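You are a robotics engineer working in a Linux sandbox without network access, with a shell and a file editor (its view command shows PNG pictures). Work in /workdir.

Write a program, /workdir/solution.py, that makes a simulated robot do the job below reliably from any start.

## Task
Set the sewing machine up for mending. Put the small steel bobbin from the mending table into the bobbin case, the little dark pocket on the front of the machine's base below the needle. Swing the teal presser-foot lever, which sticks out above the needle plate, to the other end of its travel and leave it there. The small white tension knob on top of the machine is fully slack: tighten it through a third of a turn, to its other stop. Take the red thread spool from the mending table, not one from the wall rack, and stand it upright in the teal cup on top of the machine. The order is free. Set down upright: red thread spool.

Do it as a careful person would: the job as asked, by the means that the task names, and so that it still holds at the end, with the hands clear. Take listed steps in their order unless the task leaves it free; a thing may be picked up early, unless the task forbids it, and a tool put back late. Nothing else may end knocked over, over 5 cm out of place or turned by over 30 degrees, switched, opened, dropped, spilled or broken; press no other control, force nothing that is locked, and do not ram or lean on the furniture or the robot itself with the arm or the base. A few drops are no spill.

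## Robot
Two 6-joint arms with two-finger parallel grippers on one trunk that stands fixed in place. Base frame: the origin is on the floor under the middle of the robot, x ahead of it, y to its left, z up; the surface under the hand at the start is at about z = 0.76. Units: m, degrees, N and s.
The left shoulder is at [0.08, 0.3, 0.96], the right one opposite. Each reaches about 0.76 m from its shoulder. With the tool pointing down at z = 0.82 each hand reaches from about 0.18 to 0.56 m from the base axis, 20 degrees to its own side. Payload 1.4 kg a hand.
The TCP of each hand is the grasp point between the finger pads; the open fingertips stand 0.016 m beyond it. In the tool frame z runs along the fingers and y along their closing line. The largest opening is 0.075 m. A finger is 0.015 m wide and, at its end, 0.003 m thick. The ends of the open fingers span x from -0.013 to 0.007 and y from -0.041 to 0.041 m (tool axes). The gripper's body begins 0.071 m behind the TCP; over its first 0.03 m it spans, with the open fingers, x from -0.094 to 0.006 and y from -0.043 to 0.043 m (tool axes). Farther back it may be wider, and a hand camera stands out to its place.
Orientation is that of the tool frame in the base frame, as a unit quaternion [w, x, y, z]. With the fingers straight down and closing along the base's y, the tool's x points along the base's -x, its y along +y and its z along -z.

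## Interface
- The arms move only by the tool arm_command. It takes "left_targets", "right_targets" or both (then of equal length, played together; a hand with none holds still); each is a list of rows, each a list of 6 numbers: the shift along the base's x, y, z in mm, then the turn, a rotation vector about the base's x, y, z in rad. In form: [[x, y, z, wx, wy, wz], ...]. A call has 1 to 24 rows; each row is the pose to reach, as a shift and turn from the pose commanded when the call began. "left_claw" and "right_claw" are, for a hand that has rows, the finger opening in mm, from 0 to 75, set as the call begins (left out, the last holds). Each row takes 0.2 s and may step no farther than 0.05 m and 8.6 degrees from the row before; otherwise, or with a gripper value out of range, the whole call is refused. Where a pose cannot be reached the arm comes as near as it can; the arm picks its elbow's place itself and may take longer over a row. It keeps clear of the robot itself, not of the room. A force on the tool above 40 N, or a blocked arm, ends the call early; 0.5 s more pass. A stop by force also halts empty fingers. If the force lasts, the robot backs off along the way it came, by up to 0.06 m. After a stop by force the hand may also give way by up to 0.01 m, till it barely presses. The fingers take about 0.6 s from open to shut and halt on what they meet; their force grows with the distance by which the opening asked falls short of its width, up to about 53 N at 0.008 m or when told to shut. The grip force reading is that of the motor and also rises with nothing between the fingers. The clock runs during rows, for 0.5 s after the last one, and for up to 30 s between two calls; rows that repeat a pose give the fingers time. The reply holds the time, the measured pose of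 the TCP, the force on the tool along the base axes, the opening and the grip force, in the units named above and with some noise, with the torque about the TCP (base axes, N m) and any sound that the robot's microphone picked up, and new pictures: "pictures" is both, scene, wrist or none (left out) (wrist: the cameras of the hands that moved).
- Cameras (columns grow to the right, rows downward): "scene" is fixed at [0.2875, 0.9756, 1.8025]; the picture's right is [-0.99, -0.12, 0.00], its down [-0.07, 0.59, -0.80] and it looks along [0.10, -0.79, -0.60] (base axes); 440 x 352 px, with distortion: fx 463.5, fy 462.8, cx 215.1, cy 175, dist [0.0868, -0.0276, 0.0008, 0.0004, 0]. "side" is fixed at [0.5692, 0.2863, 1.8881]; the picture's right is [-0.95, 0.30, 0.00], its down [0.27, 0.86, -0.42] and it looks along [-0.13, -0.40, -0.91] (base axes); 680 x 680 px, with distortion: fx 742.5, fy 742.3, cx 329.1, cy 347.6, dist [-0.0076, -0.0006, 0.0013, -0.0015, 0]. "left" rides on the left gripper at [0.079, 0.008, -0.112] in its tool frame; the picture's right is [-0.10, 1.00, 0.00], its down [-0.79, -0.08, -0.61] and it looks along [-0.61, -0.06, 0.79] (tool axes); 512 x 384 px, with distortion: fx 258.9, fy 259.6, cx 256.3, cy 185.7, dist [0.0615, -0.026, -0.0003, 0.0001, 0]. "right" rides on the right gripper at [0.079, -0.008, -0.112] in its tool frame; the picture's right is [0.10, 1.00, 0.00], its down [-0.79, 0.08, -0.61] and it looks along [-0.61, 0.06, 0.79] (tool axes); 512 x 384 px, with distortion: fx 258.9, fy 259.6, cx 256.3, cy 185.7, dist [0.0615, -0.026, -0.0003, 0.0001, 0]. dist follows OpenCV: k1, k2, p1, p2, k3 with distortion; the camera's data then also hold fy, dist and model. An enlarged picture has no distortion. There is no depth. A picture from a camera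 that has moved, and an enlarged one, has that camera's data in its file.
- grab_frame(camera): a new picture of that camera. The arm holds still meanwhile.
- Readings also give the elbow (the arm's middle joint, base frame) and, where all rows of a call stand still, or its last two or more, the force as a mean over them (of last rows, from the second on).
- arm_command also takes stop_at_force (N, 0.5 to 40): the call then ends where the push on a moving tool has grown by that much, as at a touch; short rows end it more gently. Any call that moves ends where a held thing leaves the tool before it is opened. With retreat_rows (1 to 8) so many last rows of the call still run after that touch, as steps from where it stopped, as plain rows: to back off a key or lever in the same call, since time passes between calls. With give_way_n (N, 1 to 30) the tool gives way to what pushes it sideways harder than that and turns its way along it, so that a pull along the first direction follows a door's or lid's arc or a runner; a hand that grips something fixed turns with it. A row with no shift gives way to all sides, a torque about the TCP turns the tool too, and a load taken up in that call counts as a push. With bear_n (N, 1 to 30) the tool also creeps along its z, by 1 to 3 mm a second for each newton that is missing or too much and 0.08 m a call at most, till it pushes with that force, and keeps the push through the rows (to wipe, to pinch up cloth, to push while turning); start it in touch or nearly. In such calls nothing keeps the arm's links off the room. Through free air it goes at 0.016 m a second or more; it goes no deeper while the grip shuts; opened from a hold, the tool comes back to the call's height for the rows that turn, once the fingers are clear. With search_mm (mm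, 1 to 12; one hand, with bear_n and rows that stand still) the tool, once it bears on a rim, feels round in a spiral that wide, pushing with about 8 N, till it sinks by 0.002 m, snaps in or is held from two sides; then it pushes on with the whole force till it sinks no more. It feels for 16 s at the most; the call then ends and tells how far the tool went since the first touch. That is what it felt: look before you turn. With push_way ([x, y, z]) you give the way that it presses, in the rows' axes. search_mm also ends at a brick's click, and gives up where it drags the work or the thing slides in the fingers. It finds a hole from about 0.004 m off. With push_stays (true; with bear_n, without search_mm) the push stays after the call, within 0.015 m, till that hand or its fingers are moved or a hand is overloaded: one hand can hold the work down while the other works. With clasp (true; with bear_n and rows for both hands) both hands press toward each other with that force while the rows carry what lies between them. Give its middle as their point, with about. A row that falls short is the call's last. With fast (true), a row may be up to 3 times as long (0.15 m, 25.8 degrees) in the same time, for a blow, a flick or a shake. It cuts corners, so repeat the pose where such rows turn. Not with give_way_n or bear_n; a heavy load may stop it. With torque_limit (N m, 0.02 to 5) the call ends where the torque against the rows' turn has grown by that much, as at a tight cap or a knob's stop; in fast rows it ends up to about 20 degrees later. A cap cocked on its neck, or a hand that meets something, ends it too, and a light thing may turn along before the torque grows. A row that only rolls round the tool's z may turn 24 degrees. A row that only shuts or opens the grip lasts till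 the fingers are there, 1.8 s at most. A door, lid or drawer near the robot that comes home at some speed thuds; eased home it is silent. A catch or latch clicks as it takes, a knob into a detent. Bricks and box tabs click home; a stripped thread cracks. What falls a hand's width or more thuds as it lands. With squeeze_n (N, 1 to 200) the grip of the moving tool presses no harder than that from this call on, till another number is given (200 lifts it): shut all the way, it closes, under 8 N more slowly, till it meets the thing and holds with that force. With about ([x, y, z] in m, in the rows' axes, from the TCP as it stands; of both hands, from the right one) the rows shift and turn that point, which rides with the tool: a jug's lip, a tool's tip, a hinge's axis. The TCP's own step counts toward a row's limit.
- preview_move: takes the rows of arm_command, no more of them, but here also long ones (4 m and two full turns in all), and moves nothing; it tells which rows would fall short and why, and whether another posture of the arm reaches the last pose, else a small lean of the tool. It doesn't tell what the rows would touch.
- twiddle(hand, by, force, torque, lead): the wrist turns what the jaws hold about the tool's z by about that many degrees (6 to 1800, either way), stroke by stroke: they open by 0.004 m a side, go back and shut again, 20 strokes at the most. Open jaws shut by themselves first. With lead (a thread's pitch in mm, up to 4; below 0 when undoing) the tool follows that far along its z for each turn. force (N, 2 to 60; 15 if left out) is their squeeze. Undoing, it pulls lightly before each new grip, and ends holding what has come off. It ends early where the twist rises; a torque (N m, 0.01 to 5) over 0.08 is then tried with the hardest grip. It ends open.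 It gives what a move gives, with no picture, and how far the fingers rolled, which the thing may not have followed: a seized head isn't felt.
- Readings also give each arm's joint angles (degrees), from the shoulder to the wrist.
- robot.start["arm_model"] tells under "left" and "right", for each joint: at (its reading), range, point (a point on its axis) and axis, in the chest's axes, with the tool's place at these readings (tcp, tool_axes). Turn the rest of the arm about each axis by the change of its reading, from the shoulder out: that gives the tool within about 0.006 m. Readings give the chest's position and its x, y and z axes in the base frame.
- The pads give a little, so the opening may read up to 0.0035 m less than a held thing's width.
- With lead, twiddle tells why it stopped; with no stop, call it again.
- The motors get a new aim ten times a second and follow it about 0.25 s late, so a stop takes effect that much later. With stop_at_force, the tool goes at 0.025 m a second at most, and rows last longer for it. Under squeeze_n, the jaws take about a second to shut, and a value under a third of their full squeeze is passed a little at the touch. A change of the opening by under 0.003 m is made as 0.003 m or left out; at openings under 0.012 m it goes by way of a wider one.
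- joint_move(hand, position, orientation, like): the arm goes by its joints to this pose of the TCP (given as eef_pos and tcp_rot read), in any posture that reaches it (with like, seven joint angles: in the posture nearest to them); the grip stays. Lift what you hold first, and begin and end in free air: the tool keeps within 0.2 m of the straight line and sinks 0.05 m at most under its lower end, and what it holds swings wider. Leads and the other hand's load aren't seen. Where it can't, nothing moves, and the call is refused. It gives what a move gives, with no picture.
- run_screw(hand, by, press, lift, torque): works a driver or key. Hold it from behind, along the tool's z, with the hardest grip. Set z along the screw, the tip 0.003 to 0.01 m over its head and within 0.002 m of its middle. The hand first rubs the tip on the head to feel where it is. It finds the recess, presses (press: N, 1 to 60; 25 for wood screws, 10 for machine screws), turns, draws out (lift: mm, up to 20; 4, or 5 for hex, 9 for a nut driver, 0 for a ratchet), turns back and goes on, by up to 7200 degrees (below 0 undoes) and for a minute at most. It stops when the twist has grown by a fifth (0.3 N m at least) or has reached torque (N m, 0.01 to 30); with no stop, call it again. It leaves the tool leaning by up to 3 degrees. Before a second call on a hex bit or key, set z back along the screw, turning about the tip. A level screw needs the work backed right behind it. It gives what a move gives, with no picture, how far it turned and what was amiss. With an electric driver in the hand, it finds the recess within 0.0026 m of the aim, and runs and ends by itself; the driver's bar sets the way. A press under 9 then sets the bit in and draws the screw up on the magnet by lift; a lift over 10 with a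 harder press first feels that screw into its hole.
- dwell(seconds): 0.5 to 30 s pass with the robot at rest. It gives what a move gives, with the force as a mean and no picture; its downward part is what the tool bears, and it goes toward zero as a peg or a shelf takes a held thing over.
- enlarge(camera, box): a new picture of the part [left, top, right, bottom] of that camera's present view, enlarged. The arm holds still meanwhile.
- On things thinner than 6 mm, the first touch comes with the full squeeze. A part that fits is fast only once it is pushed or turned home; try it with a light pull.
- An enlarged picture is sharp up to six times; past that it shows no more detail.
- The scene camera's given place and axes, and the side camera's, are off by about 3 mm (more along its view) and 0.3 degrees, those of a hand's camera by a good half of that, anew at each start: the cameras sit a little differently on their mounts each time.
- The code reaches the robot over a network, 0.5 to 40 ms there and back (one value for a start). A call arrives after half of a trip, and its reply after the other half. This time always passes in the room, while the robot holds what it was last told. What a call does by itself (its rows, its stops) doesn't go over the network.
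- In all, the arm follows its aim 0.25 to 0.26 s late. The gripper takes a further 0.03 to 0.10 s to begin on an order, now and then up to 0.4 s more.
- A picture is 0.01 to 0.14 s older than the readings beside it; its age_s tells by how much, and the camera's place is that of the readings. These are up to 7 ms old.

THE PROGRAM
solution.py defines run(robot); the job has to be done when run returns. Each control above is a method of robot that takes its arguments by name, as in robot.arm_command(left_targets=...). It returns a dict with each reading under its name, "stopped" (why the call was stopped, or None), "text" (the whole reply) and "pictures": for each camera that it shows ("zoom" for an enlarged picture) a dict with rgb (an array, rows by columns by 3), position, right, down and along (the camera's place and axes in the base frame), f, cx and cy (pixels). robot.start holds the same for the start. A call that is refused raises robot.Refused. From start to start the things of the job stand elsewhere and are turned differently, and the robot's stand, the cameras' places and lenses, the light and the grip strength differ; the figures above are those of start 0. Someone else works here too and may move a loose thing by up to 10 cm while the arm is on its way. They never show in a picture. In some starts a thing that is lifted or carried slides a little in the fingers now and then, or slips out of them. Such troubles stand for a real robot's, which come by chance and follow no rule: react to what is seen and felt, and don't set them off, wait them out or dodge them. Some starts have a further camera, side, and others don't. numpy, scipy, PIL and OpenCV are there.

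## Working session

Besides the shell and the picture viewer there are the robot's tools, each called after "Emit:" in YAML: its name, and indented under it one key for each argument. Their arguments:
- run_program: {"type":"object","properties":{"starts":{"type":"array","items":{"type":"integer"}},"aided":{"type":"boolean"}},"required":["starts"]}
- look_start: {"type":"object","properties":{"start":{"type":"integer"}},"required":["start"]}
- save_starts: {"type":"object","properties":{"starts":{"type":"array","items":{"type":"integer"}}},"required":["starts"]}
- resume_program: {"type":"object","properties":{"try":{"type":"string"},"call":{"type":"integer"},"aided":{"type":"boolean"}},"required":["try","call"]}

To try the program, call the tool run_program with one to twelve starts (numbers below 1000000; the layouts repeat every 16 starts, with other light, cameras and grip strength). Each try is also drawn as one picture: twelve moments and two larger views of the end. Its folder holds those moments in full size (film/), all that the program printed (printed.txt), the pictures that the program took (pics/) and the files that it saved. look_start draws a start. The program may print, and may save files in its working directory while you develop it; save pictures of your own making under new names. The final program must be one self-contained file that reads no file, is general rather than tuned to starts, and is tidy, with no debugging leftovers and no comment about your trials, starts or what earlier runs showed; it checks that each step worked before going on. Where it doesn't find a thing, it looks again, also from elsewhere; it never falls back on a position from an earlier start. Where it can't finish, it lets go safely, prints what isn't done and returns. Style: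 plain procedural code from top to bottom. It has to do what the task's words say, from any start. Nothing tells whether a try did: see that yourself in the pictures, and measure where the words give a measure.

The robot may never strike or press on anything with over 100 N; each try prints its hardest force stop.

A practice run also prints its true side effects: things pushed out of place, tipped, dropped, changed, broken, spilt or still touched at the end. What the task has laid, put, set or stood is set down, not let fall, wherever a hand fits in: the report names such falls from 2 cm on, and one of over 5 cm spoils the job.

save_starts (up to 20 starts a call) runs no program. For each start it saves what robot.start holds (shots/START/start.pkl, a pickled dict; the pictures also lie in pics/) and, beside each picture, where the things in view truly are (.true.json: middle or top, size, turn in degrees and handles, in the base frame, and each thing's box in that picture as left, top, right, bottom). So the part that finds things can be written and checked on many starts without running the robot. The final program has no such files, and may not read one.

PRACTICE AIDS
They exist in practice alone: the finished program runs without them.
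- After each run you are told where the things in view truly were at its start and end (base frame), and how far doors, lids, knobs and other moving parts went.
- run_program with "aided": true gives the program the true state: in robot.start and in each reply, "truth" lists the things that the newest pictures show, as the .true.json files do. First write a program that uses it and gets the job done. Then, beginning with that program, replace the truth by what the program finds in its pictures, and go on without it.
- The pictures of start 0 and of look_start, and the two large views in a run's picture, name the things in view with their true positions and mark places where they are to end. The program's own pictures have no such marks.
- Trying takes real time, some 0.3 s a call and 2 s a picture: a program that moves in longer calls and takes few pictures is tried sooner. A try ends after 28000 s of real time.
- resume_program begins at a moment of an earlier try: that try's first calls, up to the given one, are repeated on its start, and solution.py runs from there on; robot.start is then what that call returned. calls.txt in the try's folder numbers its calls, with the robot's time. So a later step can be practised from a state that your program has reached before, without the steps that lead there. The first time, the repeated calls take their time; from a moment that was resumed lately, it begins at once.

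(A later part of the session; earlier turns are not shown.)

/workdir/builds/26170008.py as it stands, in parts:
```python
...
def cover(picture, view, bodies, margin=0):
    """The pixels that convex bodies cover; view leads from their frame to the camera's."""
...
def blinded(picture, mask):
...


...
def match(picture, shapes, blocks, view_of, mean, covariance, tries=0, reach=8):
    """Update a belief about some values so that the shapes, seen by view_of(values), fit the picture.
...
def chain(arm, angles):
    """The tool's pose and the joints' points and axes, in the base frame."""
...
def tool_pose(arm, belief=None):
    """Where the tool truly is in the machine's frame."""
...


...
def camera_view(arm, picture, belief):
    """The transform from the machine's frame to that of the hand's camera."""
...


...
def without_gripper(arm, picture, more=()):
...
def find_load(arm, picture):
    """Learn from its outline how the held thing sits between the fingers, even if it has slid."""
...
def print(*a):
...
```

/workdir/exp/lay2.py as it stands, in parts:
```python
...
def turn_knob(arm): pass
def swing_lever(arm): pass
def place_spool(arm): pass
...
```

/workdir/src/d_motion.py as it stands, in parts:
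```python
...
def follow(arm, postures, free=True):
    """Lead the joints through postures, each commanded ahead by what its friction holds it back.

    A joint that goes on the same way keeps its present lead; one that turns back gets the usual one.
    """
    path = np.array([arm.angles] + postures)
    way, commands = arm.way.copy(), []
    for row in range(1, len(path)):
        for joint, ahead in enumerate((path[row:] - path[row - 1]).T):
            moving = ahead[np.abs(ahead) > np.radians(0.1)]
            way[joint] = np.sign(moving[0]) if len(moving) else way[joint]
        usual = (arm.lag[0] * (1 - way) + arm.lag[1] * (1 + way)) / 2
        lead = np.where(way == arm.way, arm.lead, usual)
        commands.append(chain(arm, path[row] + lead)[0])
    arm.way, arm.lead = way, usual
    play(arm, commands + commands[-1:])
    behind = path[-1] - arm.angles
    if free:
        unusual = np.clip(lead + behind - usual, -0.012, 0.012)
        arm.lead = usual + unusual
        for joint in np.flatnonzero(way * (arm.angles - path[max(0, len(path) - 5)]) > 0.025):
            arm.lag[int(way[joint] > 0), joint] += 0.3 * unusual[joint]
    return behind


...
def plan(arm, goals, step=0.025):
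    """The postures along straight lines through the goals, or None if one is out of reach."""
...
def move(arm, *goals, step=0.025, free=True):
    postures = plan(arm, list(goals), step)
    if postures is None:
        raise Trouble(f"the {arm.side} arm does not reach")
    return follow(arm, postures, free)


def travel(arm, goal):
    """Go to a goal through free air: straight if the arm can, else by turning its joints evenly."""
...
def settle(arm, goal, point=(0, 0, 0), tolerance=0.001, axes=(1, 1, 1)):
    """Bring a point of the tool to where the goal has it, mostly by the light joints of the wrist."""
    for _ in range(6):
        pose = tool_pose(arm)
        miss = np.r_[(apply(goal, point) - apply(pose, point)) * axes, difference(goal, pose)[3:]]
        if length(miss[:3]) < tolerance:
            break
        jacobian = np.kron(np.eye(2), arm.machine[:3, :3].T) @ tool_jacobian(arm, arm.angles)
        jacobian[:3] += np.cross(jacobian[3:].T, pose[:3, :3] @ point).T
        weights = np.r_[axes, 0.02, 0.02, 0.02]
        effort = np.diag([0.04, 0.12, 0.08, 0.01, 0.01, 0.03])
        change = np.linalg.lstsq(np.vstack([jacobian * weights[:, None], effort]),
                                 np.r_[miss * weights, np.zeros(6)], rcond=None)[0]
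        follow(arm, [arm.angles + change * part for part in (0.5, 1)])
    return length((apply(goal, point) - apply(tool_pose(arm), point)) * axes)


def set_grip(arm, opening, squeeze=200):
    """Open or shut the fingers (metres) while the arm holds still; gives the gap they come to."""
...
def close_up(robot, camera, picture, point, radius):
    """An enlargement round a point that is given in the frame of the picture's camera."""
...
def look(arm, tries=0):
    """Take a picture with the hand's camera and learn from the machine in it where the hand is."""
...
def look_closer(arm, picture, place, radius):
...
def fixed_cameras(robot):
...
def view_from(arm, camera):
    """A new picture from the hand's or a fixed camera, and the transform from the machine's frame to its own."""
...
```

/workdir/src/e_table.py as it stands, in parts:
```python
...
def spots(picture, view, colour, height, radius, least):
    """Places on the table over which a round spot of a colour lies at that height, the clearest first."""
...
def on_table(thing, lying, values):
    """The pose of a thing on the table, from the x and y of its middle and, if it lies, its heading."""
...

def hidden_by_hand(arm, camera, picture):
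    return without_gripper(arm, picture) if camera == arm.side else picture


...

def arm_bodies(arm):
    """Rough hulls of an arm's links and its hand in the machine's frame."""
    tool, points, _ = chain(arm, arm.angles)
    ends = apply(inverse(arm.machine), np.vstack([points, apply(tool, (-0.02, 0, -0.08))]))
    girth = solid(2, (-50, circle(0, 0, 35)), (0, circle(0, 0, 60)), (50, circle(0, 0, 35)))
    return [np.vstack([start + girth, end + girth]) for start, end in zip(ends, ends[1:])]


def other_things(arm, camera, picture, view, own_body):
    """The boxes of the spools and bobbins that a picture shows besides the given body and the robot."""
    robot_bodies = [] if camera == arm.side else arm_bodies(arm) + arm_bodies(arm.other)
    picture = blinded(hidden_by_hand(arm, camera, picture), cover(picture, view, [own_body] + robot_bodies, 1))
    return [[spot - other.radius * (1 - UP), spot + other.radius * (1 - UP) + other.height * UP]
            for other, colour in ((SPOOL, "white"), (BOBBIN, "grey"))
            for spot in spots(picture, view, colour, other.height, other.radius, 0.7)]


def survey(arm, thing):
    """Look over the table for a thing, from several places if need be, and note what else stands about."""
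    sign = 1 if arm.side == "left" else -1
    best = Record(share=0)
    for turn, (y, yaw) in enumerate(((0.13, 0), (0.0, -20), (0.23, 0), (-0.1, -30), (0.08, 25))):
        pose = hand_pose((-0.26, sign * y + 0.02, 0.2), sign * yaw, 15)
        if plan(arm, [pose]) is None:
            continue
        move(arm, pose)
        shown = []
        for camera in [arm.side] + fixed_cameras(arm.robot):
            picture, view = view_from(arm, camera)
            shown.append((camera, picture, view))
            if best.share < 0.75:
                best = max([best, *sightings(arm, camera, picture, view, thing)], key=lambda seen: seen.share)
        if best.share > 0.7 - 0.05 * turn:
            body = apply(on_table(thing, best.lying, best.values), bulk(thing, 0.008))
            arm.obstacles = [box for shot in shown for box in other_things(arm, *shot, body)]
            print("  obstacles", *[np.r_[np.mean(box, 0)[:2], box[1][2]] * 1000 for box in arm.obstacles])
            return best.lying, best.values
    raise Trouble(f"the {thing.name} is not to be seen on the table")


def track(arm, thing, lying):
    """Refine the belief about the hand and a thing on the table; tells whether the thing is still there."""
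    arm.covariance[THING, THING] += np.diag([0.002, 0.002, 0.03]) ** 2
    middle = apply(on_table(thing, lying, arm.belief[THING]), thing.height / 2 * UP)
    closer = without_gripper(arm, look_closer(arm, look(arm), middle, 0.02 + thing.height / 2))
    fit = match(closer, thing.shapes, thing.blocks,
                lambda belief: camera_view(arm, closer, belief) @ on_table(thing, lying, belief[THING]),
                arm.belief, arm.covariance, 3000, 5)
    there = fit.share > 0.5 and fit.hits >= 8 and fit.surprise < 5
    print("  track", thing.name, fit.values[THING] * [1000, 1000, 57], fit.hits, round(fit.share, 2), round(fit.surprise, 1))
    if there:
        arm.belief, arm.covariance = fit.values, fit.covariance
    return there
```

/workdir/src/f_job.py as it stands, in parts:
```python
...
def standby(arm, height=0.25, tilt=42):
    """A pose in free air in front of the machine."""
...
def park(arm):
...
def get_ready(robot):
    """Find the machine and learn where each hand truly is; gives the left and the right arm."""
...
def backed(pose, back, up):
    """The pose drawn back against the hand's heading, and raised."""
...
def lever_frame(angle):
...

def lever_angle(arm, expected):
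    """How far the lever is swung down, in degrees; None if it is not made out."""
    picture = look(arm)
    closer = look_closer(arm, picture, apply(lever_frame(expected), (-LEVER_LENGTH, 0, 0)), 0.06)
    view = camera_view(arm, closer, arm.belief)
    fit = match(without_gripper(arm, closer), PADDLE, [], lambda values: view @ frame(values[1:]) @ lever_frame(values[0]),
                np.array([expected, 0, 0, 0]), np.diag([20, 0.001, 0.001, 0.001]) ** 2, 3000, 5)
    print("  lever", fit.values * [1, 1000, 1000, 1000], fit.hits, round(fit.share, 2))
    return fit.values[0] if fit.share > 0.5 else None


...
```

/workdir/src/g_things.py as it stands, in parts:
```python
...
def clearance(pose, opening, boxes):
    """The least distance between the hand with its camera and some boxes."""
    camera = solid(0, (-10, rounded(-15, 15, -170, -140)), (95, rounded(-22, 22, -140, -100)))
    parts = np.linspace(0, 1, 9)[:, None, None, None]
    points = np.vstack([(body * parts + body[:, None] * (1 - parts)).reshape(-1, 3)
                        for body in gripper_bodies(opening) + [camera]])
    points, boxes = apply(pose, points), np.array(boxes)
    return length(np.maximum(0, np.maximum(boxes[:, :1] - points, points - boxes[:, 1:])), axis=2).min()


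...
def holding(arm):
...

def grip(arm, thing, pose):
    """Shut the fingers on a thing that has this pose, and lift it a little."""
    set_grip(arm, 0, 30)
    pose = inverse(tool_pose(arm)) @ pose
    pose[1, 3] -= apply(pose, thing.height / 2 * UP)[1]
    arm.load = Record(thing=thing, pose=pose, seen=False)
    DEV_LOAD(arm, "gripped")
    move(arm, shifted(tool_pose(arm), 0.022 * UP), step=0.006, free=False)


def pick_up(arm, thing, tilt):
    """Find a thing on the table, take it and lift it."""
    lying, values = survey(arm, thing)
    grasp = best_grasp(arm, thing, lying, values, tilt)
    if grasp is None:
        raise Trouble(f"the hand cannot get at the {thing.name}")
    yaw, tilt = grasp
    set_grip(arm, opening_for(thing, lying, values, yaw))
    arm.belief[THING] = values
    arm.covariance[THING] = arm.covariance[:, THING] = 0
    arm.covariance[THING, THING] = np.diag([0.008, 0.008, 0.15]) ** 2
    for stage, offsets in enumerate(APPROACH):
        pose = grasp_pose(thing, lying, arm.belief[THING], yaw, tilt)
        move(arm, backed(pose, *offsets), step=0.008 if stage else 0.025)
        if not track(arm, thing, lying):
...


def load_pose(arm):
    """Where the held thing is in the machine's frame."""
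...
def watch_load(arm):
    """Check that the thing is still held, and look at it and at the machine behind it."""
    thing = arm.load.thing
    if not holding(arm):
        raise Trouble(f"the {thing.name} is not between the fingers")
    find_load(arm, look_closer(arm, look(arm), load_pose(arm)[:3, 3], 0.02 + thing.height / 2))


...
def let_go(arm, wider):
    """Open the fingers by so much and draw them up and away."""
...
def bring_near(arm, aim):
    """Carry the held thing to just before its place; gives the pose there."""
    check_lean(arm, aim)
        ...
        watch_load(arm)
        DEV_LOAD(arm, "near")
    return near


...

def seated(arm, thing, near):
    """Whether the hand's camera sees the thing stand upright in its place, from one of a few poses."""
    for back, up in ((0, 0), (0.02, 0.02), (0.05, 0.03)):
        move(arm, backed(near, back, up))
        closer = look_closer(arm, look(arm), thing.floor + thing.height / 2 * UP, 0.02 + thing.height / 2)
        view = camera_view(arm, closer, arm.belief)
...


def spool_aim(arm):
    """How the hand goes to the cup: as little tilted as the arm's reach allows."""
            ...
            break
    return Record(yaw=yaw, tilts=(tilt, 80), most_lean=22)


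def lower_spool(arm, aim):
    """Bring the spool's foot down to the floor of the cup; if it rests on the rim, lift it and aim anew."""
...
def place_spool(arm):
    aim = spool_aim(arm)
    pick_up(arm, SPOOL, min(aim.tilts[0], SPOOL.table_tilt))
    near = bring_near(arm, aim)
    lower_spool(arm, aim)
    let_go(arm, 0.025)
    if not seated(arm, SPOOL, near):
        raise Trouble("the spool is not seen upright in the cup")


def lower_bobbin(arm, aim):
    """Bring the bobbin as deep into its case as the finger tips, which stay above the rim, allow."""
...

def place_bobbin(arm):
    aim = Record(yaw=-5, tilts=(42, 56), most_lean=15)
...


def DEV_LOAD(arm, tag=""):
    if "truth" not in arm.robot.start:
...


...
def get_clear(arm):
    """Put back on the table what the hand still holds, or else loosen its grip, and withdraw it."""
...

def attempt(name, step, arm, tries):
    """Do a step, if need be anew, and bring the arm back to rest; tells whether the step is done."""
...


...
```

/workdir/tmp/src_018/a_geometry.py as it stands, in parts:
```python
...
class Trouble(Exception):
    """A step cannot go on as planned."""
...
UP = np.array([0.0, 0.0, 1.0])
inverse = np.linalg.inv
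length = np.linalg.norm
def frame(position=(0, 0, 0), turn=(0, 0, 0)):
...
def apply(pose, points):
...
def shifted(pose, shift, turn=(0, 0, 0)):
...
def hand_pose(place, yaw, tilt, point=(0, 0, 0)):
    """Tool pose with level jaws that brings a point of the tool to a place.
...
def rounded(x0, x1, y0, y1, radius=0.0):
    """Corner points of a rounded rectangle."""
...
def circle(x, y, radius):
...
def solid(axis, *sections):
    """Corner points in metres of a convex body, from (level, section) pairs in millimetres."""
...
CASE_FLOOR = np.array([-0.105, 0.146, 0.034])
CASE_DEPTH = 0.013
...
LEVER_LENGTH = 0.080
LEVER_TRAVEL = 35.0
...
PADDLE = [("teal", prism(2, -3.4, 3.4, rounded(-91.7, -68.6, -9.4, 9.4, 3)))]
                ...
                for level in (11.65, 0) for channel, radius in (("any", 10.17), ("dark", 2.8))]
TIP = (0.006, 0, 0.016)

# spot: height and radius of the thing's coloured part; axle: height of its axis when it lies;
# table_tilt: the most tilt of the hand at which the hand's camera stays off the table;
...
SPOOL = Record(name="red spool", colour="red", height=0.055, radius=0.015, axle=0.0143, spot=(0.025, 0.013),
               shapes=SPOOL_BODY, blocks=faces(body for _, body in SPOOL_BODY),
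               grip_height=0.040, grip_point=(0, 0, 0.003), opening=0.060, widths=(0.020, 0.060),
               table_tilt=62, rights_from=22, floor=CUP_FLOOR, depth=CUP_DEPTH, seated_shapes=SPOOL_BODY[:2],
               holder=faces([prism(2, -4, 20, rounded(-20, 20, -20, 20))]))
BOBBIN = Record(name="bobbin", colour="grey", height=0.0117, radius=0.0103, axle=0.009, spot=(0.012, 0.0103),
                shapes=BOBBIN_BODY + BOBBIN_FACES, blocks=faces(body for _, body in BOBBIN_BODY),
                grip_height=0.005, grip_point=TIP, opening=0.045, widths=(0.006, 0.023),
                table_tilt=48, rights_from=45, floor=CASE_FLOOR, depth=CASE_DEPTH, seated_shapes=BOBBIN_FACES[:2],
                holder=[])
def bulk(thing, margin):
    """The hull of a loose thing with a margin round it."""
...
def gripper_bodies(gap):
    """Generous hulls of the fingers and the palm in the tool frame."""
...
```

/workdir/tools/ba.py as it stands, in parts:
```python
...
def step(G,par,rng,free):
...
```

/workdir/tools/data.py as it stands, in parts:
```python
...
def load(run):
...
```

View /workdir/tmp/m.png

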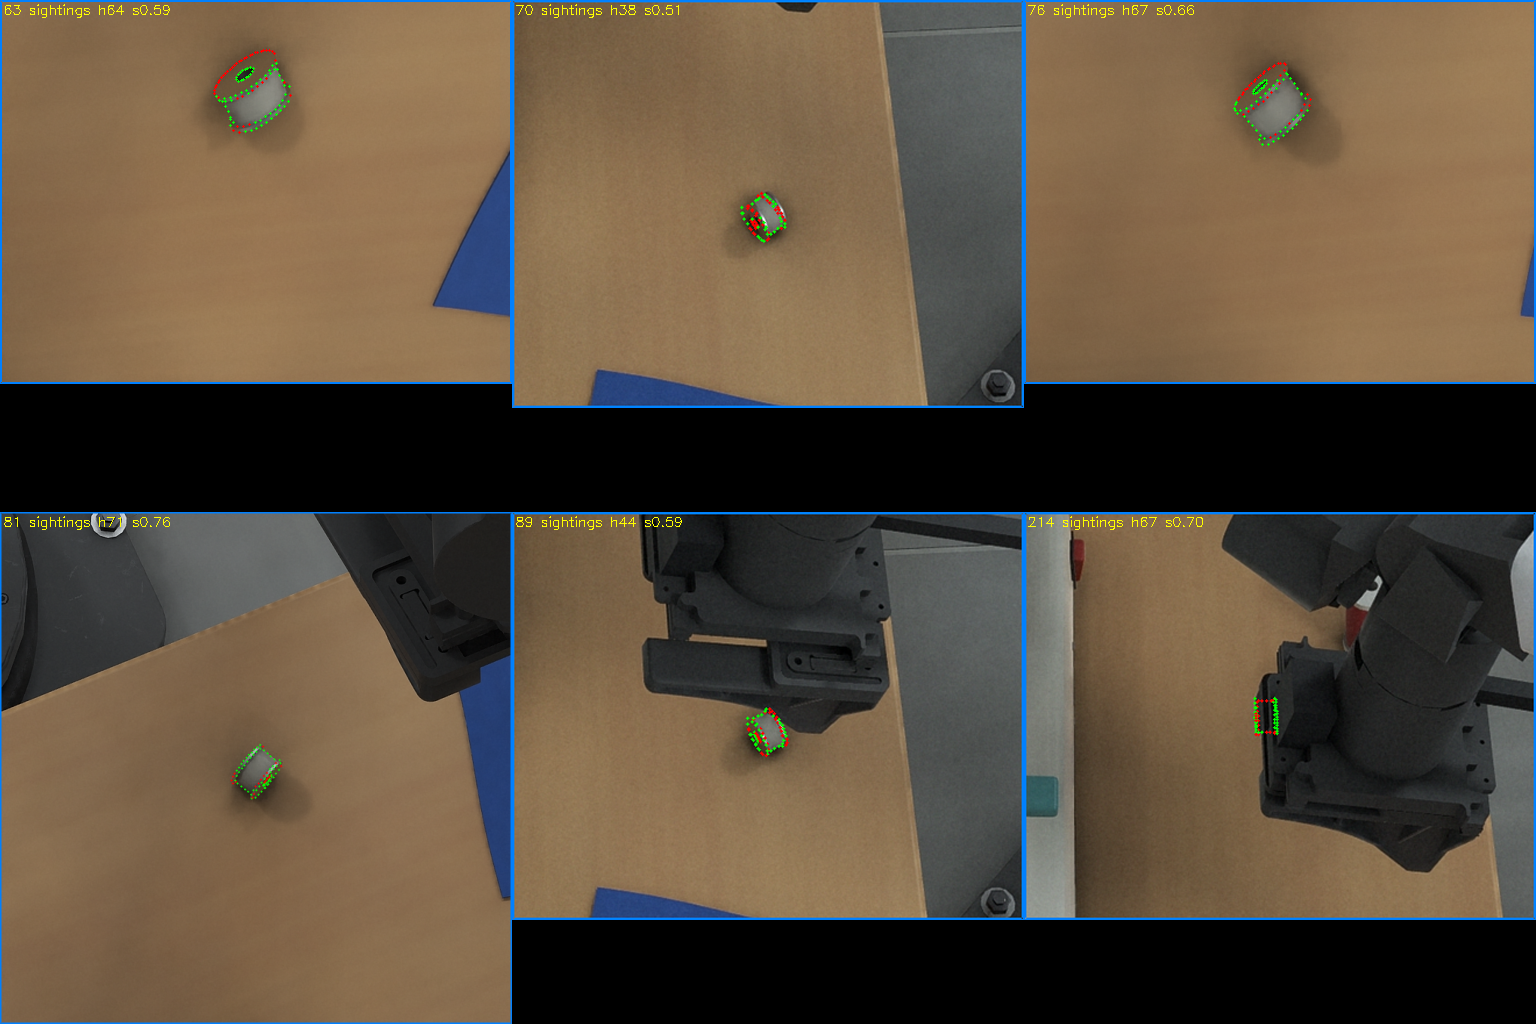

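```bash
cd /workdir && python3 - <<'E'
def sub(f,a,b,n=1):
    s=open(f).read(); assert s.count(a)==n,(f,a,s.count(a)); open(f,'w').write(s.replace(a,b))
s=open('src/e_table.py').read()
i=s.index('def hidden_by_hand'); j=s.index('def track')
s=s[:i]+'''def arm_bodies(arm):
    """Rough hulls of an arm's links and of its gripper in the machine's frame."""
    tool, points, _ = chain(arm, arm.angles)
    ends = apply(inverse(arm.machine), np.vstack([points, apply(tool, (-0.02, 0, -0.12))]))
    girth = solid(2, (-50, circle(0, 0, 35)), (0, circle(0, 0, 60)), (50, circle(0, 0, 35)))
    links = [np.vstack([start + girth, end + girth]) for start, end in zip(ends, ends[1:])]
    return links + [apply(tool_pose(arm), body) for body in gripper_bodies(arm.gap) + [HAND_CAMERA]]


def without_robot(arm, camera, picture, view):
    if camera == arm.side:
        return without_gripper(arm, picture)
    return blinded(picture, cover(picture, view, arm_bodies(arm) + arm_bodies(arm.other), 2))


def sightings(arm, camera, picture, view, thing):
    """How well the thing's outline, standing or lying, fits enlargements of the likely spots."""
    for place in spots(picture, view, thing.colour, *thing.spot, 0.4)[:4]:
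        closer = close_up(arm.robot, camera, picture, apply(view, place + thing.spot[0] * UP), 0.06)
        closer_view = inverse(closer.pose) @ picture.pose @ view
        closer = without_robot(arm, camera, closer, closer_view)
        spread = np.diag([0.3 * thing.height, 0.3 * thing.height, 0.25]) ** 2
        for lying, angle in [(False, 0)] + [(True, angle) for angle in np.arange(6) * np.pi / 6]:
            fit = match(closer, thing.shapes, thing.blocks,
                        lambda values: closer_view @ on_table(thing, lying, values), place + angle * UP, spread, 3000, 5)
            print("  candidate", camera, thing.name, lying, fit.values * [1000, 1000, 57], fit.hits, round(fit.share, 2))
            if fit.hits >= 20:
                yield Record(share=fit.share - 0.1 * lying, lying=lying, values=fit.values)
                if fit.share > 0.8 and not lying:
                    return


def other_things(picture, view, own_body):
    """The boxes of the spools and bobbins that a picture shows besides the given body."""
    picture = blinded(picture, cover(picture, view, [own_body], 1))
    return [[spot - other.radius * (1 - UP), spot + other.radius * (1 - UP) + other.height * UP]
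            for other, colour in ((SPOOL, "white"), (BOBBIN, "grey"))
            for spot in spots(picture, view, colour, other.height, other.radius, 0.7)]


def survey(arm, thing):
    """Look over the table for a thing, from several places if need be, and note what else stands about.

    Gives the best sighting, or None if the thing is not to be seen.
    """
    sign = 1 if arm.side == "left" else -1
    best, shown = Record(share=0), []
    for y, yaw in ((0.13, 0), (0.0, -20), (0.23, 0), (-0.1, -30), (0.08, 25)):
        pose = hand_pose((-0.26, sign * y + 0.02, 0.2), sign * yaw, 15)
        if best.share > 0.7 or plan(arm, [pose]) is None:
            continue
        move(arm, pose)
        for camera in [arm.side] + fixed_cameras(arm.robot):
            picture, view = view_from(arm, camera)
            picture = without_robot(arm, camera, picture, view)
            shown.append((picture, view))
            if best.share < 0.75:
                best = max([best, *sightings(arm, camera, picture, view, thing)], key=lambda seen: seen.share)
    if best.share < 0.45:
        return None
    body = apply(on_table(thing, best.lying, best.values), bulk(thing, 0.008))
    arm.obstacles = [box for picture, view in shown for box in other_things(picture, view, body)]
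    print("  obstacles", *[np.r_[np.mean(box, 0)[:2], box[1][2]] * 1000 for box in arm.obstacles])
    return best


'''+s[j:]
open('src/e_table.py','w').write(s)
sub('src/a_geometry.py','''TIP = (0.006, 0, 0.016)
''','''TIP = (0.006, 0, 0.016)
HAND_CAMERA = solid(0, (-10, rounded(-15, 15, -170, -140)), (95, rounded(-22, 22, -140, -100)))
''')
g='src/g_things.py'
sub(g,'''    camera = solid(0, (-10, rounded(-15, 15, -170, -140)), (95, rounded(-22, 22, -140, -100)))
''','')
sub(g,'gripper_bodies(opening) + [camera]','gripper_bodies(opening) + [HAND_CAMERA]')
sub(g,'''    DEV_LOAD(arm, "gripped")
''','''    DEV_LOAD(arm, "gripped")
    check_grip(arm)
''')
sub(g,'''def grip(arm''','''def check_grip(arm):
    if not holding(arm):
        raise Trouble(f"the {arm.load.thing.name} is not between the fingers")


def grip(arm''')
sub(g,'''    thing = arm.load.thing
    if not holding(arm):
        raise Trouble(f"the {thing.name} is not between the fingers")
    find_load(arm, look_closer(arm, look(arm), load_pose(arm)[:3, 3], 0.02 + thing.height / 2))''','''    check_grip(arm)
    find_load(arm, look_closer(arm, look(arm), load_pose(arm)[:3, 3], 0.02 + arm.load.thing.height / 2))''')
sub(g,'''def pick_up(arm, thing, tilt):
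    """Find a thing on the table, take it and lift it."""
    lying, values = survey(arm, thing)
''','''def pick_up(arm, thing, sighting, tilt):
    """Take a thing that was seen on the table and lift it."""
    lying, values = sighting.lying, sighting.values
''')
sub(g,'''    """Carry the held thing to just before its place; gives the pose there."""''','''    """Carry the held thing to just before its place."""''')
sub(g,'''        DEV_LOAD(arm, "near")
    return near
''','''        DEV_LOAD(arm, "near")
''')
sub(g,'''def seated(arm, thing, near):''','''def seated(arm, thing, aim):''')
sub(g,'''    for back, up in ((0, 0), (0.02, 0.02), (0.05, 0.03)):
        move(arm, backed(near, back, up))
''','''    over_rim = hand_pose(thing.floor + (thing.depth + thing.grip_height) * UP, aim.yaw, aim.tilt, thing.grip_point)
    for back, up in ((0.05, 0.025), (0.07, 0.045), (0.1, 0.055)):
        move(arm, backed(over_rim, back, up))
''')
sub(g,'return Record(yaw=yaw, tilts=(tilt, 80), most_lean=22)','return Record(yaw=yaw, tilt=tilt, tilts=(tilt, 80), most_lean=22)')
sub(g,'''    aim = spool_aim(arm)
    pick_up(arm, SPOOL, min(aim.tilts[0], SPOOL.table_tilt))
    near = bring_near(arm, aim)
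    lower_spool(arm, aim)
    let_go(arm, 0.025)
    if not seated(arm, SPOOL, near):
''','''    aim = spool_aim(arm)
    sighting = survey(arm, SPOOL)
    if sighting is not None:
        pick_up(arm, SPOOL, sighting, min(aim.tilt, SPOOL.table_tilt))
        bring_near(arm, aim)
        lower_spool(arm, aim)
        let_go(arm, 0.025)
    if not seated(arm, SPOOL, aim):
''')
s=open(g).read()
i=s.index('def place_bobbin'); j=s.index('def DEV_LOAD')
s=s[:i]+'''def pinch_over_case(arm, aim):
    """Shut the fingers just over the case: a bobbin that is caught on the rim drops in or is taken out."""
    over_rim = hand_pose(CASE_FLOOR + (0.004, 0, CASE_DEPTH + 0.003), aim.yaw, aim.tilt, TIP)
    set_grip(arm, BOBBIN.opening)
    for height in (0.02, 0.005):
        move(arm, shifted(over_rim, height * UP), step=0.008)
        look_closer(arm, look(arm), CASE_FLOOR, 0.04)
    settle(arm, over_rim, TIP)
    grip(arm, BOBBIN, frame(CASE_FLOOR + 0.005 * UP))


def place_bobbin(arm):
    aim = Record(yaw=-5, tilt=BOBBIN.table_tilt, tilts=(42, 56), most_lean=15)
    sighting = survey(arm, BOBBIN)
    if sighting is not None:
        pick_up(arm, BOBBIN, sighting, aim.tilt)
        bring_near(arm, aim)
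        lower_bobbin(arm, aim)
        let_go(arm, 0.01)
    if not seated(arm, BOBBIN, aim):
        pinch_over_case(arm, aim)
        raise Trouble("the bobbin did not lie flat in its case")


'''+s[j:]
i=s.index('def attempt')
s=s[:i]+'''def attempt(step, arm, tries):
    """Do a step, if need be anew, and bring the arm back to rest; tells whether the step is done."""
    done = False
    for _ in range(tries):
        try:
            step(arm)
            done = True
        except (Trouble, arm.robot.Refused) as trouble:
            print(f"Trouble: {trouble}")
        get_clear(arm)
        if done:
            break
    park(arm)
    return done


def run(robot):
    done = dict.fromkeys(("tension knob", "red spool", "presser-foot lever", "bobbin"), False)
    try:
        left, right = get_ready(robot)
        done["tension knob"] = attempt(turn_knob, max(left, right, key=knob_stroke), 2)
        done["red spool"] = attempt(place_spool, right, 7)
        done["presser-foot lever"] = attempt(swing_lever, left, 2)
        done["bobbin"] = attempt(place_bobbin, left, 7)
        # The hand has since worked close by the lever, so see to it once more.
        done["presser-foot lever"] = attempt(swing_lever, left, 2)
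    except (Trouble, robot.Refused) as trouble:
        print(f"Trouble: {trouble}")
    not_done = [name for name in done if not done[name]]
    print("Not done: " + ", ".join(not_done) if not_done else "Done: the machine is set up.")
'''
open(g,'w').write(s)
f='src/f_job.py'
s=open(f).read()
i=s.index('def lever_angle')
s=s[:i]+'''def lever_is_down(arm):
    """Whether the hand's camera sees the lever's paddle at the lower end of its travel."""
    halfway = LEVER_TRAVEL / 2
    closer = look_closer(arm, look(arm), apply(lever_frame(halfway), (-LEVER_LENGTH, 0, 0)), 0.06)
    view = camera_view(arm, closer, arm.belief)
    fit = match(without_gripper(arm, closer), PADDLE, [], lambda values: view @ frame(values[1:]) @ lever_frame(values[0]),
                np.array([halfway, 0, 0, 0]), np.diag([halfway, 0.001, 0.001, 0.001]) ** 2, 3000, 5)
    print("  lever", fit.values * [1, 1000, 1000, 1000], fit.hits, round(fit.share, 2))
    return fit.share > 0.5 and fit.values[0] > LEVER_TRAVEL - 2.5


def pressing(angle, above=0.0):
    """The tool pose that has the finger tips on the paddle of the lever at that angle."""
    return hand_pose(apply(lever_frame(angle), (-LEVER_LENGTH, 0, 0.0034 + above)), -10, 60, TIP)


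def swing_lever(arm):
    watching = backed(pressing(0), 0.07, 0.03)
    move(arm, standby(arm), watching)
    set_grip(arm, 0, 20)
    for beyond in (4, 7, 10):
        if lever_is_down(arm):
            return
        move(arm, pressing(0, 0.012))
        settle(arm, pressing(0, 0.012), TIP, 0.002)
        move(arm, *map(pressing, np.linspace(0, LEVER_TRAVEL + beyond, 14)), step=0.006, free=False)
        move(arm, backed(pressing(LEVER_TRAVEL, 0.015), 0.02, 0), watching)
    if not lever_is_down(arm):
        raise Trouble("the lever did not go to its end")
'''
open(f,'w').write(s)
sub('src/d_motion.py','''    behind = path[-1] - arm.angles
    if free:
        unusual = np.clip(lead + behind - usual, -0.012, 0.012)''','''    if free:
        unusual = np.clip(lead + path[-1] - arm.angles - usual, -0.012, 0.012)''')
sub('src/d_motion.py','''    return behind
''','')
sub('src/d_motion.py','''    return follow(arm, postures, free)''','''    follow(arm, postures, free)''')
sub('src/d_motion.py','''    return length((apply(goal, point) - apply(tool_pose(arm), point)) * axes)
''','')
E
grep -h '  lever' runs/01[457]*/debug.txt | awk '{print $2,$3,$4,$(NF-1),$NF}' | tr '\n' ';'; grep -h candidate runs/01[4578]*/debug.txt | awk '$NF>0.55 {print $(NF-1)}' | sort -n | head -20 | tr '\n' ' '
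sed -i 's/def swing_lever(arm): pass//; s/def seated(arm, thing, near)/def seated(arm, thing, near)/' exp/lay2.py; python3 tools/build.py exp/lay2.py
```

```text
lever [ 0.9 20 0.61;lever [34.3 -0. 41 0.93;lever [ 1. 20 0.61;lever [34.6 0. 40 0.89;lever [ 0.9 21 0.64;lever [34.6 0.1 39 0.87;lever [ 1. 19 0.58;lever [34.6 0. 41 0.91;lever [ 0.9 18 0.56;lever [34.6 0.2 41 0.91;lever [ 0.9 18 0.56;lever [34.5 0.2 38 0.86;lever [ 0.8 20 0.61;lever [34.1 0.1 40 0.91;lever [ 0.9 18 0.56;lever [34.3 0.1 40 0.91;lever [ 0.9 18 0.56;lever [34.4 0.1 38 0.86;lever [ 1. 21 0.64;lever [34.7 0. 40 0.89;lever [ 0.8 18 0.56;lever [34.2 0. 40 0.91;lever [ 0.9 16 0.5;lever [34.4 -0.1 39 0.89;lever [0.9 0. 18 0.56;lever [34.6 0.2 40 0.91;lever [ 1. 19 0.58;lever [34.5 0.2 39 0.89;lever [ 0.9 18 0.56;lever [34.1 -0. 40 0.91;51 52 57 58 60 61 62 62 64 69 69 71 72 73 73 73 73 74 74 74 1426 lines
```

Emit:
run_program:
  starts: [2,4,10,12]
  aided: true

```text
start 2: the program ran to its end; ended at 478 s after 473 calls; force stops 1, the hardest at 40 N; side effects: none; picture: runs/020_start2/film.png
truly, at the start (base frame, m): wound bobbin middle [0.433, -0.047, 0.766], turned 54.0 degrees; sewing machine bobbin case top [0.543, 0.046, 0.792], turned -90.0 degrees; sewing machine foot lever middle [0.589, 0.002, 0.948], turned to 0.0 degrees (shut 0.0, open 35.0); sewing machine tension dial middle [0.658, -0.04, 1.06], turned to 0.0 degrees (shut 0.0, open 120.0); red thread spool middle [0.387, -0.208, 0.787], turned 107.0 degrees; sewing machine spool cup top [0.668, -0.19, 1.052], turned -90.0 degrees; blue thread spool middle [0.448, -0.35, 0.787], turned 0.0 degrees; denim patch middle [0.447, 0.243, 0.761], its own corners [[0.488, 0.166, 0.761], [0.513, 0.292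, 0.761], [0.408, 0.319, 0.761], [0.384, 0.193, 0.761]], 100% lying open; white thread spool middle [0.458, -0.39, 0.787], turned 0.0 degrees; sewing machine power switch middle [0.556, -0.25, 0.796], turned to -0.0 degrees (shut 0.0, open 20.0); sewing machine stitch dial middle [0.581, -0.225, 0.9], turned to 0.0 degrees (shut 0.0, open 120.0); bobbin winder spindle middle [0.6, -0.48, 0.8], turned to -0.0 degrees (shut 0.0, open 360.0); sewing machine hand wheel middle [0.658, -0.302, 1.0], turned to -0.0 degrees (shut 0.0, open 360.0); bobbin winder button middle [0.56, -0.52, 0.797], slid to -0.0 (shut 0.0, open 0.003); bobbin winder middle [0.588, -0.52, 0.788], turned -90.0 degrees; sewing machine middle [0.633, -0.1, 0.916], turned -90.0 degrees
truly, at the end (base frame, m): 
truly, parts that move: sewing machine foot lever turns from 0 (shut) to 35 (open) degrees: 0 at the start, 0 to 35 on the way, 35 at the end; sewing machine tension dial turns from 0 (shut) to 120 (open) degrees: 0 at the start, 0 to 0 on the way, 0 at the end; sewing machine power switch turns from 0 (shut) to 20 (open) degrees: -0 at the start, -0 to -0 on the way, -0 at the end; sewing machine stitch dial turns from 0 (shut) to 120 (open) degrees: 0 at the start, 0 to 0 on the way, 0 at the end; bobbin winder spindle turns from 0 (shut) to 360 (open) degrees: -0 at the start, -0 to -0 on the way, -0 at the end; sewing machine hand wheel turns from 0 (shut) to 360 (open) degrees: -0 at the start, -0 to -0 on the way, 0 at the end; bobbin winder button slides from 0 (shut) to 3 (open) mm: -0 at the start, -0 to -0 on the way, -0 at the end; sewing machine needle bar slides from 0 (shut) to 24 (open) mm: -0 at the start, -0 to -0 on the way, -0 at the end
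72 Trouble: laid down
110 Trouble: the bobbin sits askew in the fingers
200 Trouble: the left arm was stopped: stopped in row 1 (left hand): the force on the tool passed its limit at 40 N (the readings are from after the stop); the commanded pose is now the measured one
247 Trouble: the hand cannot get at the bobbin
292 Trouble: the hand cannot get at the bobbin
363 Trouble: the bobbin did not lie flat in its case
447 Trouble: the bobbin sits askew in the fingers
474 Not done: bobbin

start 4: the program ran to its end; ended at 485 s after 480 calls; force stops 0; side effects: none; picture: runs/020_start4/film.png
truly, at the start (base frame, m): wound bobbin middle [0.468, -0.094, 0.766], turned -4.0 degrees; sewing machine bobbin case top [0.543, 0.046, 0.792], turned -90.0 degrees; sewing machine foot lever middle [0.589, 0.002, 0.948], turned to 0.0 degrees (shut 0.0, open 35.0); sewing machine tension dial middle [0.658, -0.04, 1.06], turned to 0.0 degrees (shut 0.0, open 120.0); red thread spool middle [0.463, -0.252, 0.787], turned 27.0 degrees; sewing machine spool cup top [0.668, -0.19, 1.052], turned -90.0 degrees; blue thread spool middle [0.448, -0.35, 0.787], turned 0.0 degrees; white thread spool middle [0.458, -0.39, 0.787], turned 0.0 degrees; denim patch middle [0.447, 0.243, 0.761], its own corners [[0.488, 0.166, 0.761], [0.513, 0.292, 0.761], [0.408, 0.319, 0.761], [0.384, 0.193, 0.761]], 100% lying open; sewing machine power switch middle [0.556, -0.25, 0.796], turned to -0.0 degrees (shut 0.0, open 20.0); sewing machine stitch dial middle [0.581, -0.225, 0.9], turned to 0.0 degrees (shut 0.0, open 120.0); bobbin winder spindle middle [0.6, -0.48, 0.8], turned to -0.0 degrees (shut 0.0, open 360.0); sewing machine hand wheel middle [0.658,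 -0.302, 1.0], turned to -0.0 degrees (shut 0.0, open 360.0); bobbin winder button middle [0.56, -0.52, 0.797], slid to -0.0 (shut 0.0, open 0.003); bobbin winder middle [0.588, -0.52, 0.788], turned -90.0 degrees; sewing machine middle [0.633, -0.1, 0.916], turned -90.0 degrees
truly, at the end (base frame, m): wound bobbin middle [0.543, 0.047, 0.803], turned 51.0 degrees; sewing machine bobbin case top [0.544, 0.046, 0.792], turned -90.0 degrees; sewing machine foot lever middle [0.601, 0.002, 0.914], turned to 35.0 degrees (shut 0.0, open 35.0); sewing machine tension dial middle [0.659, -0.04, 1.06], turned to 0.0 degrees (shut 0.0, open 120.0); red thread spool middle [0.463, -0.252, 0.787], turned 27.0 degrees; sewing machine spool cup top [0.668, -0.19, 1.052], turned -90.0 degrees; blue thread spool middle [0.448, -0.35, 0.787], turned 0.0 degrees; white thread spool middle [0.458, -0.39, 0.787], turned 0.0 degrees; sewing machine stitch dial middle [0.581, -0.225, 0.9], turned to 0.0 degrees (shut 0.0, open 120.0); denim patch middle [0.447, 0.243, 0.761], its own corners [[0.488, 0.166, 0.761], [0.513, 0.292, 0.761], [0.408, 0.319, 0.761], [0.384, 0.193, 0.761]], 100% lying open; sewing machine power switch middle [0.556, -0.25, 0.796], turned to -0.0 degrees (shut 0.0, open 20.0); sewing machine hand wheel middle [0.658, -0.302, 1.0], turned to 0.0 degrees (shut 0.0, open 360.0); bobbin winder button middle [0.56, -0.52, 0.797], slid to -0.0 (shut 0.0, open 0.003); bobbin winder spindle middle [0.6, -0.48, 0.8], turned to -0.0 degrees (shut 0.0, open 360.0); sewing machine middle [0.633, -0.1, 0.916], turned -90.0 degrees; sewing machine start button middle [0.605, 0.048, 0.94], slid to -0.0 (shut 0.0, open 0.003)
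truly, parts that move: sewing machine foot lever turns from 0 (shut) to 35 (open) degrees: 0 at the start, 0 to 35 on the way, 35 at the end; sewing machine tension dial turns from 0 (shut) to 120 (open) degrees: 0 at the start, 0 to 0 on the way, 0 at the end; sewing machine power switch turns from 0 (shut) to 20 (open) degrees: -0 at the start, -0 to -0 on the way, -0 at the end; sewing machine stitch dial turns from 0 (shut) to 120 (open) degrees: 0 at the start, 0 to 0 on the way, 0 at the end; bobbin winder spindle turns from 0 (shut) to 360 (open) degrees: -0 at the start, -0 to -0 on the way, -0 at the end; sewing machine hand wheel turns from 0 (shut) to 360 (open) degrees: -0 at the start, -0 to -0 on the way, 0 at the end; bobbin winder button slides from 0 (shut) to 3 (open) mm: -0 at the start, -0 to -0 on the way, -0 at the end; sewing machine start button slides from 0 (shut) to 3 (open) mm: -0 at the start, -0 to -0 on the way, -0 at the end
94 Trouble: laid down
147 Trouble: the bobbin sits askew in the fingers
241 Trouble: the bobbin is not between the fingers
298 Trouble: the bobbin is not between the fingers
354 Trouble: the bobbin is not between the fingers
411 Trouble: the bobbin is not between the fingers
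467 Trouble: the bobbin is not between the fingers
481 Not done: bobbin

start 10: the program ran to its end; ended at 525 s after 530 calls; force stops 0; side effects: none; picture: runs/020_start10/film.png
truly, at the start (base frame, m): wound bobbin middle [0.477, 0.0, 0.766], turned -108.0 degrees; sewing machine bobbin case top [0.543, 0.046, 0.792], turned -90.0 degrees; sewing machine foot lever middle [0.589, 0.002, 0.948], turned to 0.0 degrees (shut 0.0, open 35.0); sewing machine tension dial middle [0.658, -0.04, 1.06], turned to 0.0 degrees (shut 0.0, open 120.0); red thread spool middle [0.449, -0.145, 0.787], turned 145.0 degrees; sewing machine spool cup top [0.668, -0.19, 1.052], turned -90.0 degrees; blue thread spool middle [0.448, -0.35, 0.787], turned 0.0 degrees; denim patch middle [0.447, 0.243, 0.761], its own corners [[0.488, 0.166, 0.761], [0.513, 0.292, 0.761], [0.408, 0.319, 0.761], [0.384, 0.193, 0.761]], 100% lying open; white thread spool middle [0.458, -0.39, 0.787], turned 0.0 degrees; sewing machine power switch middle [0.556, -0.25, 0.796], turned to -0.0 degrees (shut 0.0, open 20.0); sewing machine stitch dial middle [0.581, -0.225, 0.9], turned to 0.0 degrees (shut 0.0, open 120.0); bobbin winder spindle middle [0.6, -0.48, 0.8], turned to -0.0 degrees (shut 0.0, open 360.0); sewing machine hand wheel middle [0.658, -0.302, 1.0], turned to -0.0 degrees (shut 0.0, open 360.0); bobbin winder button middle [0.56, -0.52, 0.797], slid to -0.0 (shut 0.0, open 0.003); sewing machine middle [0.633, -0.1, 0.916], turned -90.0 degrees; bobbin winder middle [0.588, -0.52, 0.788], turned -90.0 degrees
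truly, at the end (base frame, m): wound bobbin middle [0.536, 0.044, 0.803], turned -91.0 degrees; sewing machine bobbin case top [0.544, 0.046, 0.792], turned -90.0 degrees; sewing machine foot lever middle [0.6, 0.002, 0.914], turned to 35.0 degrees (shut 0.0, open 35.0); sewing machine tension dial middle [0.658, -0.04, 1.06], turned to 0.0 degrees (shut 0.0, open 120.0); red thread spool middle [0.449, -0.145, 0.787], turned 145.0 degrees; sewing machine spool cup top [0.668, -0.19, 1.052], turned -90.0 degrees; blue thread spool middle [0.448, -0.35, 0.787], turned 0.0 degrees; white thread spool middle [0.458, -0.39, 0.787], turned 0.0 degrees; denim patch middle [0.447, 0.243, 0.761], its own corners [[0.488, 0.166, 0.761], [0.513, 0.292, 0.761], [0.408, 0.319, 0.761], [0.384, 0.193, 0.761]], 100% lying open; sewing machine stitch dial middle [0.581, -0.225, 0.9], turned to 0.0 degrees (shut 0.0, open 120.0); sewing machine power switch middle [0.556, -0.25, 0.796], turned to -0.0 degrees (shut 0.0, open 20.0); sewing machine hand wheel middle [0.658, -0.302, 1.0], turned to 0.0 degrees (shut 0.0, open 360.0); bobbin winder button middle [0.56, -0.52, 0.797], slid to -0.0 (shut 0.0, open 0.003); sewing machine start button middle [0.605, 0.048, 0.94], slid to -0.0 (shut 0.0, open 0.003); bobbin winder spindle middle [0.6, -0.48, 0.8], turned to -0.0 degrees (shut 0.0, open 360.0); sewing machine middle [0.633, -0.1, 0.916], turned -90.0 degrees
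truly, parts that move: sewing machine foot lever turns from 0 (shut) to 35 (open) degrees: 0 at the start, 0 to 35 on the way, 35 at the end; sewing machine tension dial turns from 0 (shut) to 120 (open) degrees: 0 at the start, 0 to 0 on the way, 0 at the end; sewing machine power switch turns from 0 (shut) to 20 (open) degrees: -0 at the start, -0 to -0 on the way, -0 at the end; sewing machine stitch dial turns from 0 (shut) to 120 (open) degrees: 0 at the start, 0 to 0 on the way, 0 at the end; bobbin winder spindle turns from 0 (shut) to 360 (open) degrees: -0 at the start, -0 to -0 on the way, -0 at the end; sewing machine hand wheel turns from 0 (shut) to 360 (open) degrees: -0 at the start, -0 to -0 on the way, 0 at the end; bobbin winder button slides from 0 (shut) to 3 (open) mm: -0 at the start, -0 to -0 on the way, -0 at the end; sewing machine start button slides from 0 (shut) to 3 (open) mm: -0 at the start, -0 to -0 on the way, -0 at the end
71 Trouble: laid down
141 Trouble: the bobbin sits askew in the fingers
232 Trouble: the bobbin is not between the fingers
303 Trouble: the bobbin is not between the fingers
375 Trouble: the bobbin is not between the fingers
446 Trouble: the bobbin is not between the fingers
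517 Trouble: the bobbin is not between the fingers
531 Not done: bobbin

start 12: the program ran to its end; ended at 534 s after 560 calls; force stops 0; side effects: lamp was pushed out of place; picture: runs/020_start12/film.png
truly, at the start (base frame, m): wound bobbin middle [0.411, 0.115, 0.766], turned 37.0 degrees; sewing machine bobbin case top [0.543, 0.146, 0.792], turned -90.0 degrees; sewing machine foot lever middle [0.589, 0.102, 0.948], turned to 0.0 degrees (shut 0.0, open 35.0); sewing machine tension dial middle [0.658, 0.06, 1.06], turned to 0.0 degrees (shut 0.0, open 120.0); red thread spool middle [0.388, -0.142, 0.787], turned -60.0 degrees; sewing machine spool cup top [0.668, -0.09, 1.052], turned -90.0 degrees; white thread spool middle [0.458, -0.29, 0.787], turned 0.0 degrees; blue thread spool middle [0.448, -0.25, 0.787], turned 0.0 degrees; denim patch middle [0.447, 0.343, 0.761], its own corners [[0.488, 0.266, 0.761], [0.513, 0.392, 0.761], [0.408, 0.419, 0.761], [0.384, 0.293, 0.761]], 100% lying open; bobbin winder spindle middle [0.6, -0.38, 0.8], turned to -0.0 degrees (shut 0.0, open 360.0); sewing machine power switch middle [0.556, -0.15, 0.796], turned to -0.0 degrees (shut 0.0, open 20.0); bobbin winder middle [0.588, -0.42, 0.788], turned -90.0 degrees; sewing machine stitch dial middle [0.581, -0.125, 0.9], turned to 0.0 degrees (shut 0.0, open 120.0); sewing machine start button middle [0.604, 0.148, 0.94], slid to -0.0 (shut 0.0, open 0.003); sewing machine hand wheel middle [0.658, -0.202, 1.0], turned to -0.0 degrees (shut 0.0, open 360.0); sewing machine presser foot middle [0.652, 0.146, 0.869], slid to 0.0 (shut 0.0, open 0.013)
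truly, at the end (base frame, m): wound bobbin middle [0.54, 0.148, 0.803], turned 95.0 degrees; sewing machine bobbin case top [0.544, 0.146, 0.792], turned -90.0 degrees; sewing machine foot lever middle [0.6, 0.102, 0.914], turned to 35.0 degrees (shut 0.0, open 35.0); sewing machine tension dial middle [0.659, 0.06, 1.06], turned to 0.0 degrees (shut 0.0, open 120.0); red thread spool middle [0.388, -0.142, 0.787], turned -60.0 degrees; sewing machine spool cup top [0.668, -0.09, 1.052], turned -90.0 degrees; white thread spool middle [0.458, -0.29, 0.787], turned 0.0 degrees; blue thread spool middle [0.448, -0.25, 0.787], turned 0.0 degrees; denim patch middle [0.447, 0.343, 0.761], its own corners [[0.488, 0.266, 0.761], [0.513, 0.392, 0.761], [0.408, 0.419, 0.761], [0.384, 0.293, 0.761]], 100% lying open; sewing machine stitch dial middle [0.581, -0.125, 0.9], turned to 0.0 degrees (shut 0.0, open 120.0); bobbin winder button middle [0.56, -0.42, 0.797], slid to -0.0 (shut 0.0, open 0.003); sewing machine start button middle [0.605, 0.148, 0.94], slid to -0.0 (shut 0.0, open 0.003); sewing machine power switch middle [0.556, -0.15, 0.796], turned to -0.0 degrees (shut 0.0, open 20.0); bobbin winder spindle middle [0.6, -0.38, 0.8], turned to -0.0 degrees (shut 0.0, open 360.0); sewing machine hand wheel middle [0.658, -0.202, 1.0], turned to 0.0 degrees (shut 0.0, open 360.0); bobbin winder middle [0.588, -0.42, 0.788], turned -90.0 degrees
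truly, parts that move: sewing machine foot lever turns from 0 (shut) to 35 (open) degrees: 0 at the start, 0 to 35 on the way, 35 at the end; sewing machine tension dial turns from 0 (shut) to 120 (open) degrees: 0 at the start, 0 to 0 on the way, 0 at the end; bobbin winder spindle turns from 0 (shut) to 360 (open) degrees: -0 at the start, -0 to -0 on the way, -0 at the end; sewing machine power switch turns from 0 (shut) to 20 (open) degrees: -0 at the start, -0 to -0 on the way, -0 at the end; sewing machine stitch dial turns from 0 (shut) to 120 (open) degrees: 0 at the start, 0 to 0 on the way, 0 at the end; sewing machine start button slides from 0 (shut) to 3 (open) mm: -0 at the start, -0 to -0 on the way, -0 at the end; sewing machine hand wheel turns from 0 (shut) to 360 (open) degrees: -0 at the start, -0 to -0 on the way, 0 at the end; sewing machine presser foot slides from 0 (shut) to 13 (open) mm: 0 at the start, 0 to 13 on the way, 13 at the end
70 Trouble: laid down
154 Trouble: the bobbin sits askew in the fingers
241 Trouble: the bobbin is not between the fingers
324 Trouble: the bobbin is not between the fingers
386 Trouble: the hand cannot get at the bobbin
464 Trouble: the bobbin is not between the fingers
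547 Trouble: the bobbin is not between the fingers
561 Not done: bobbin
```

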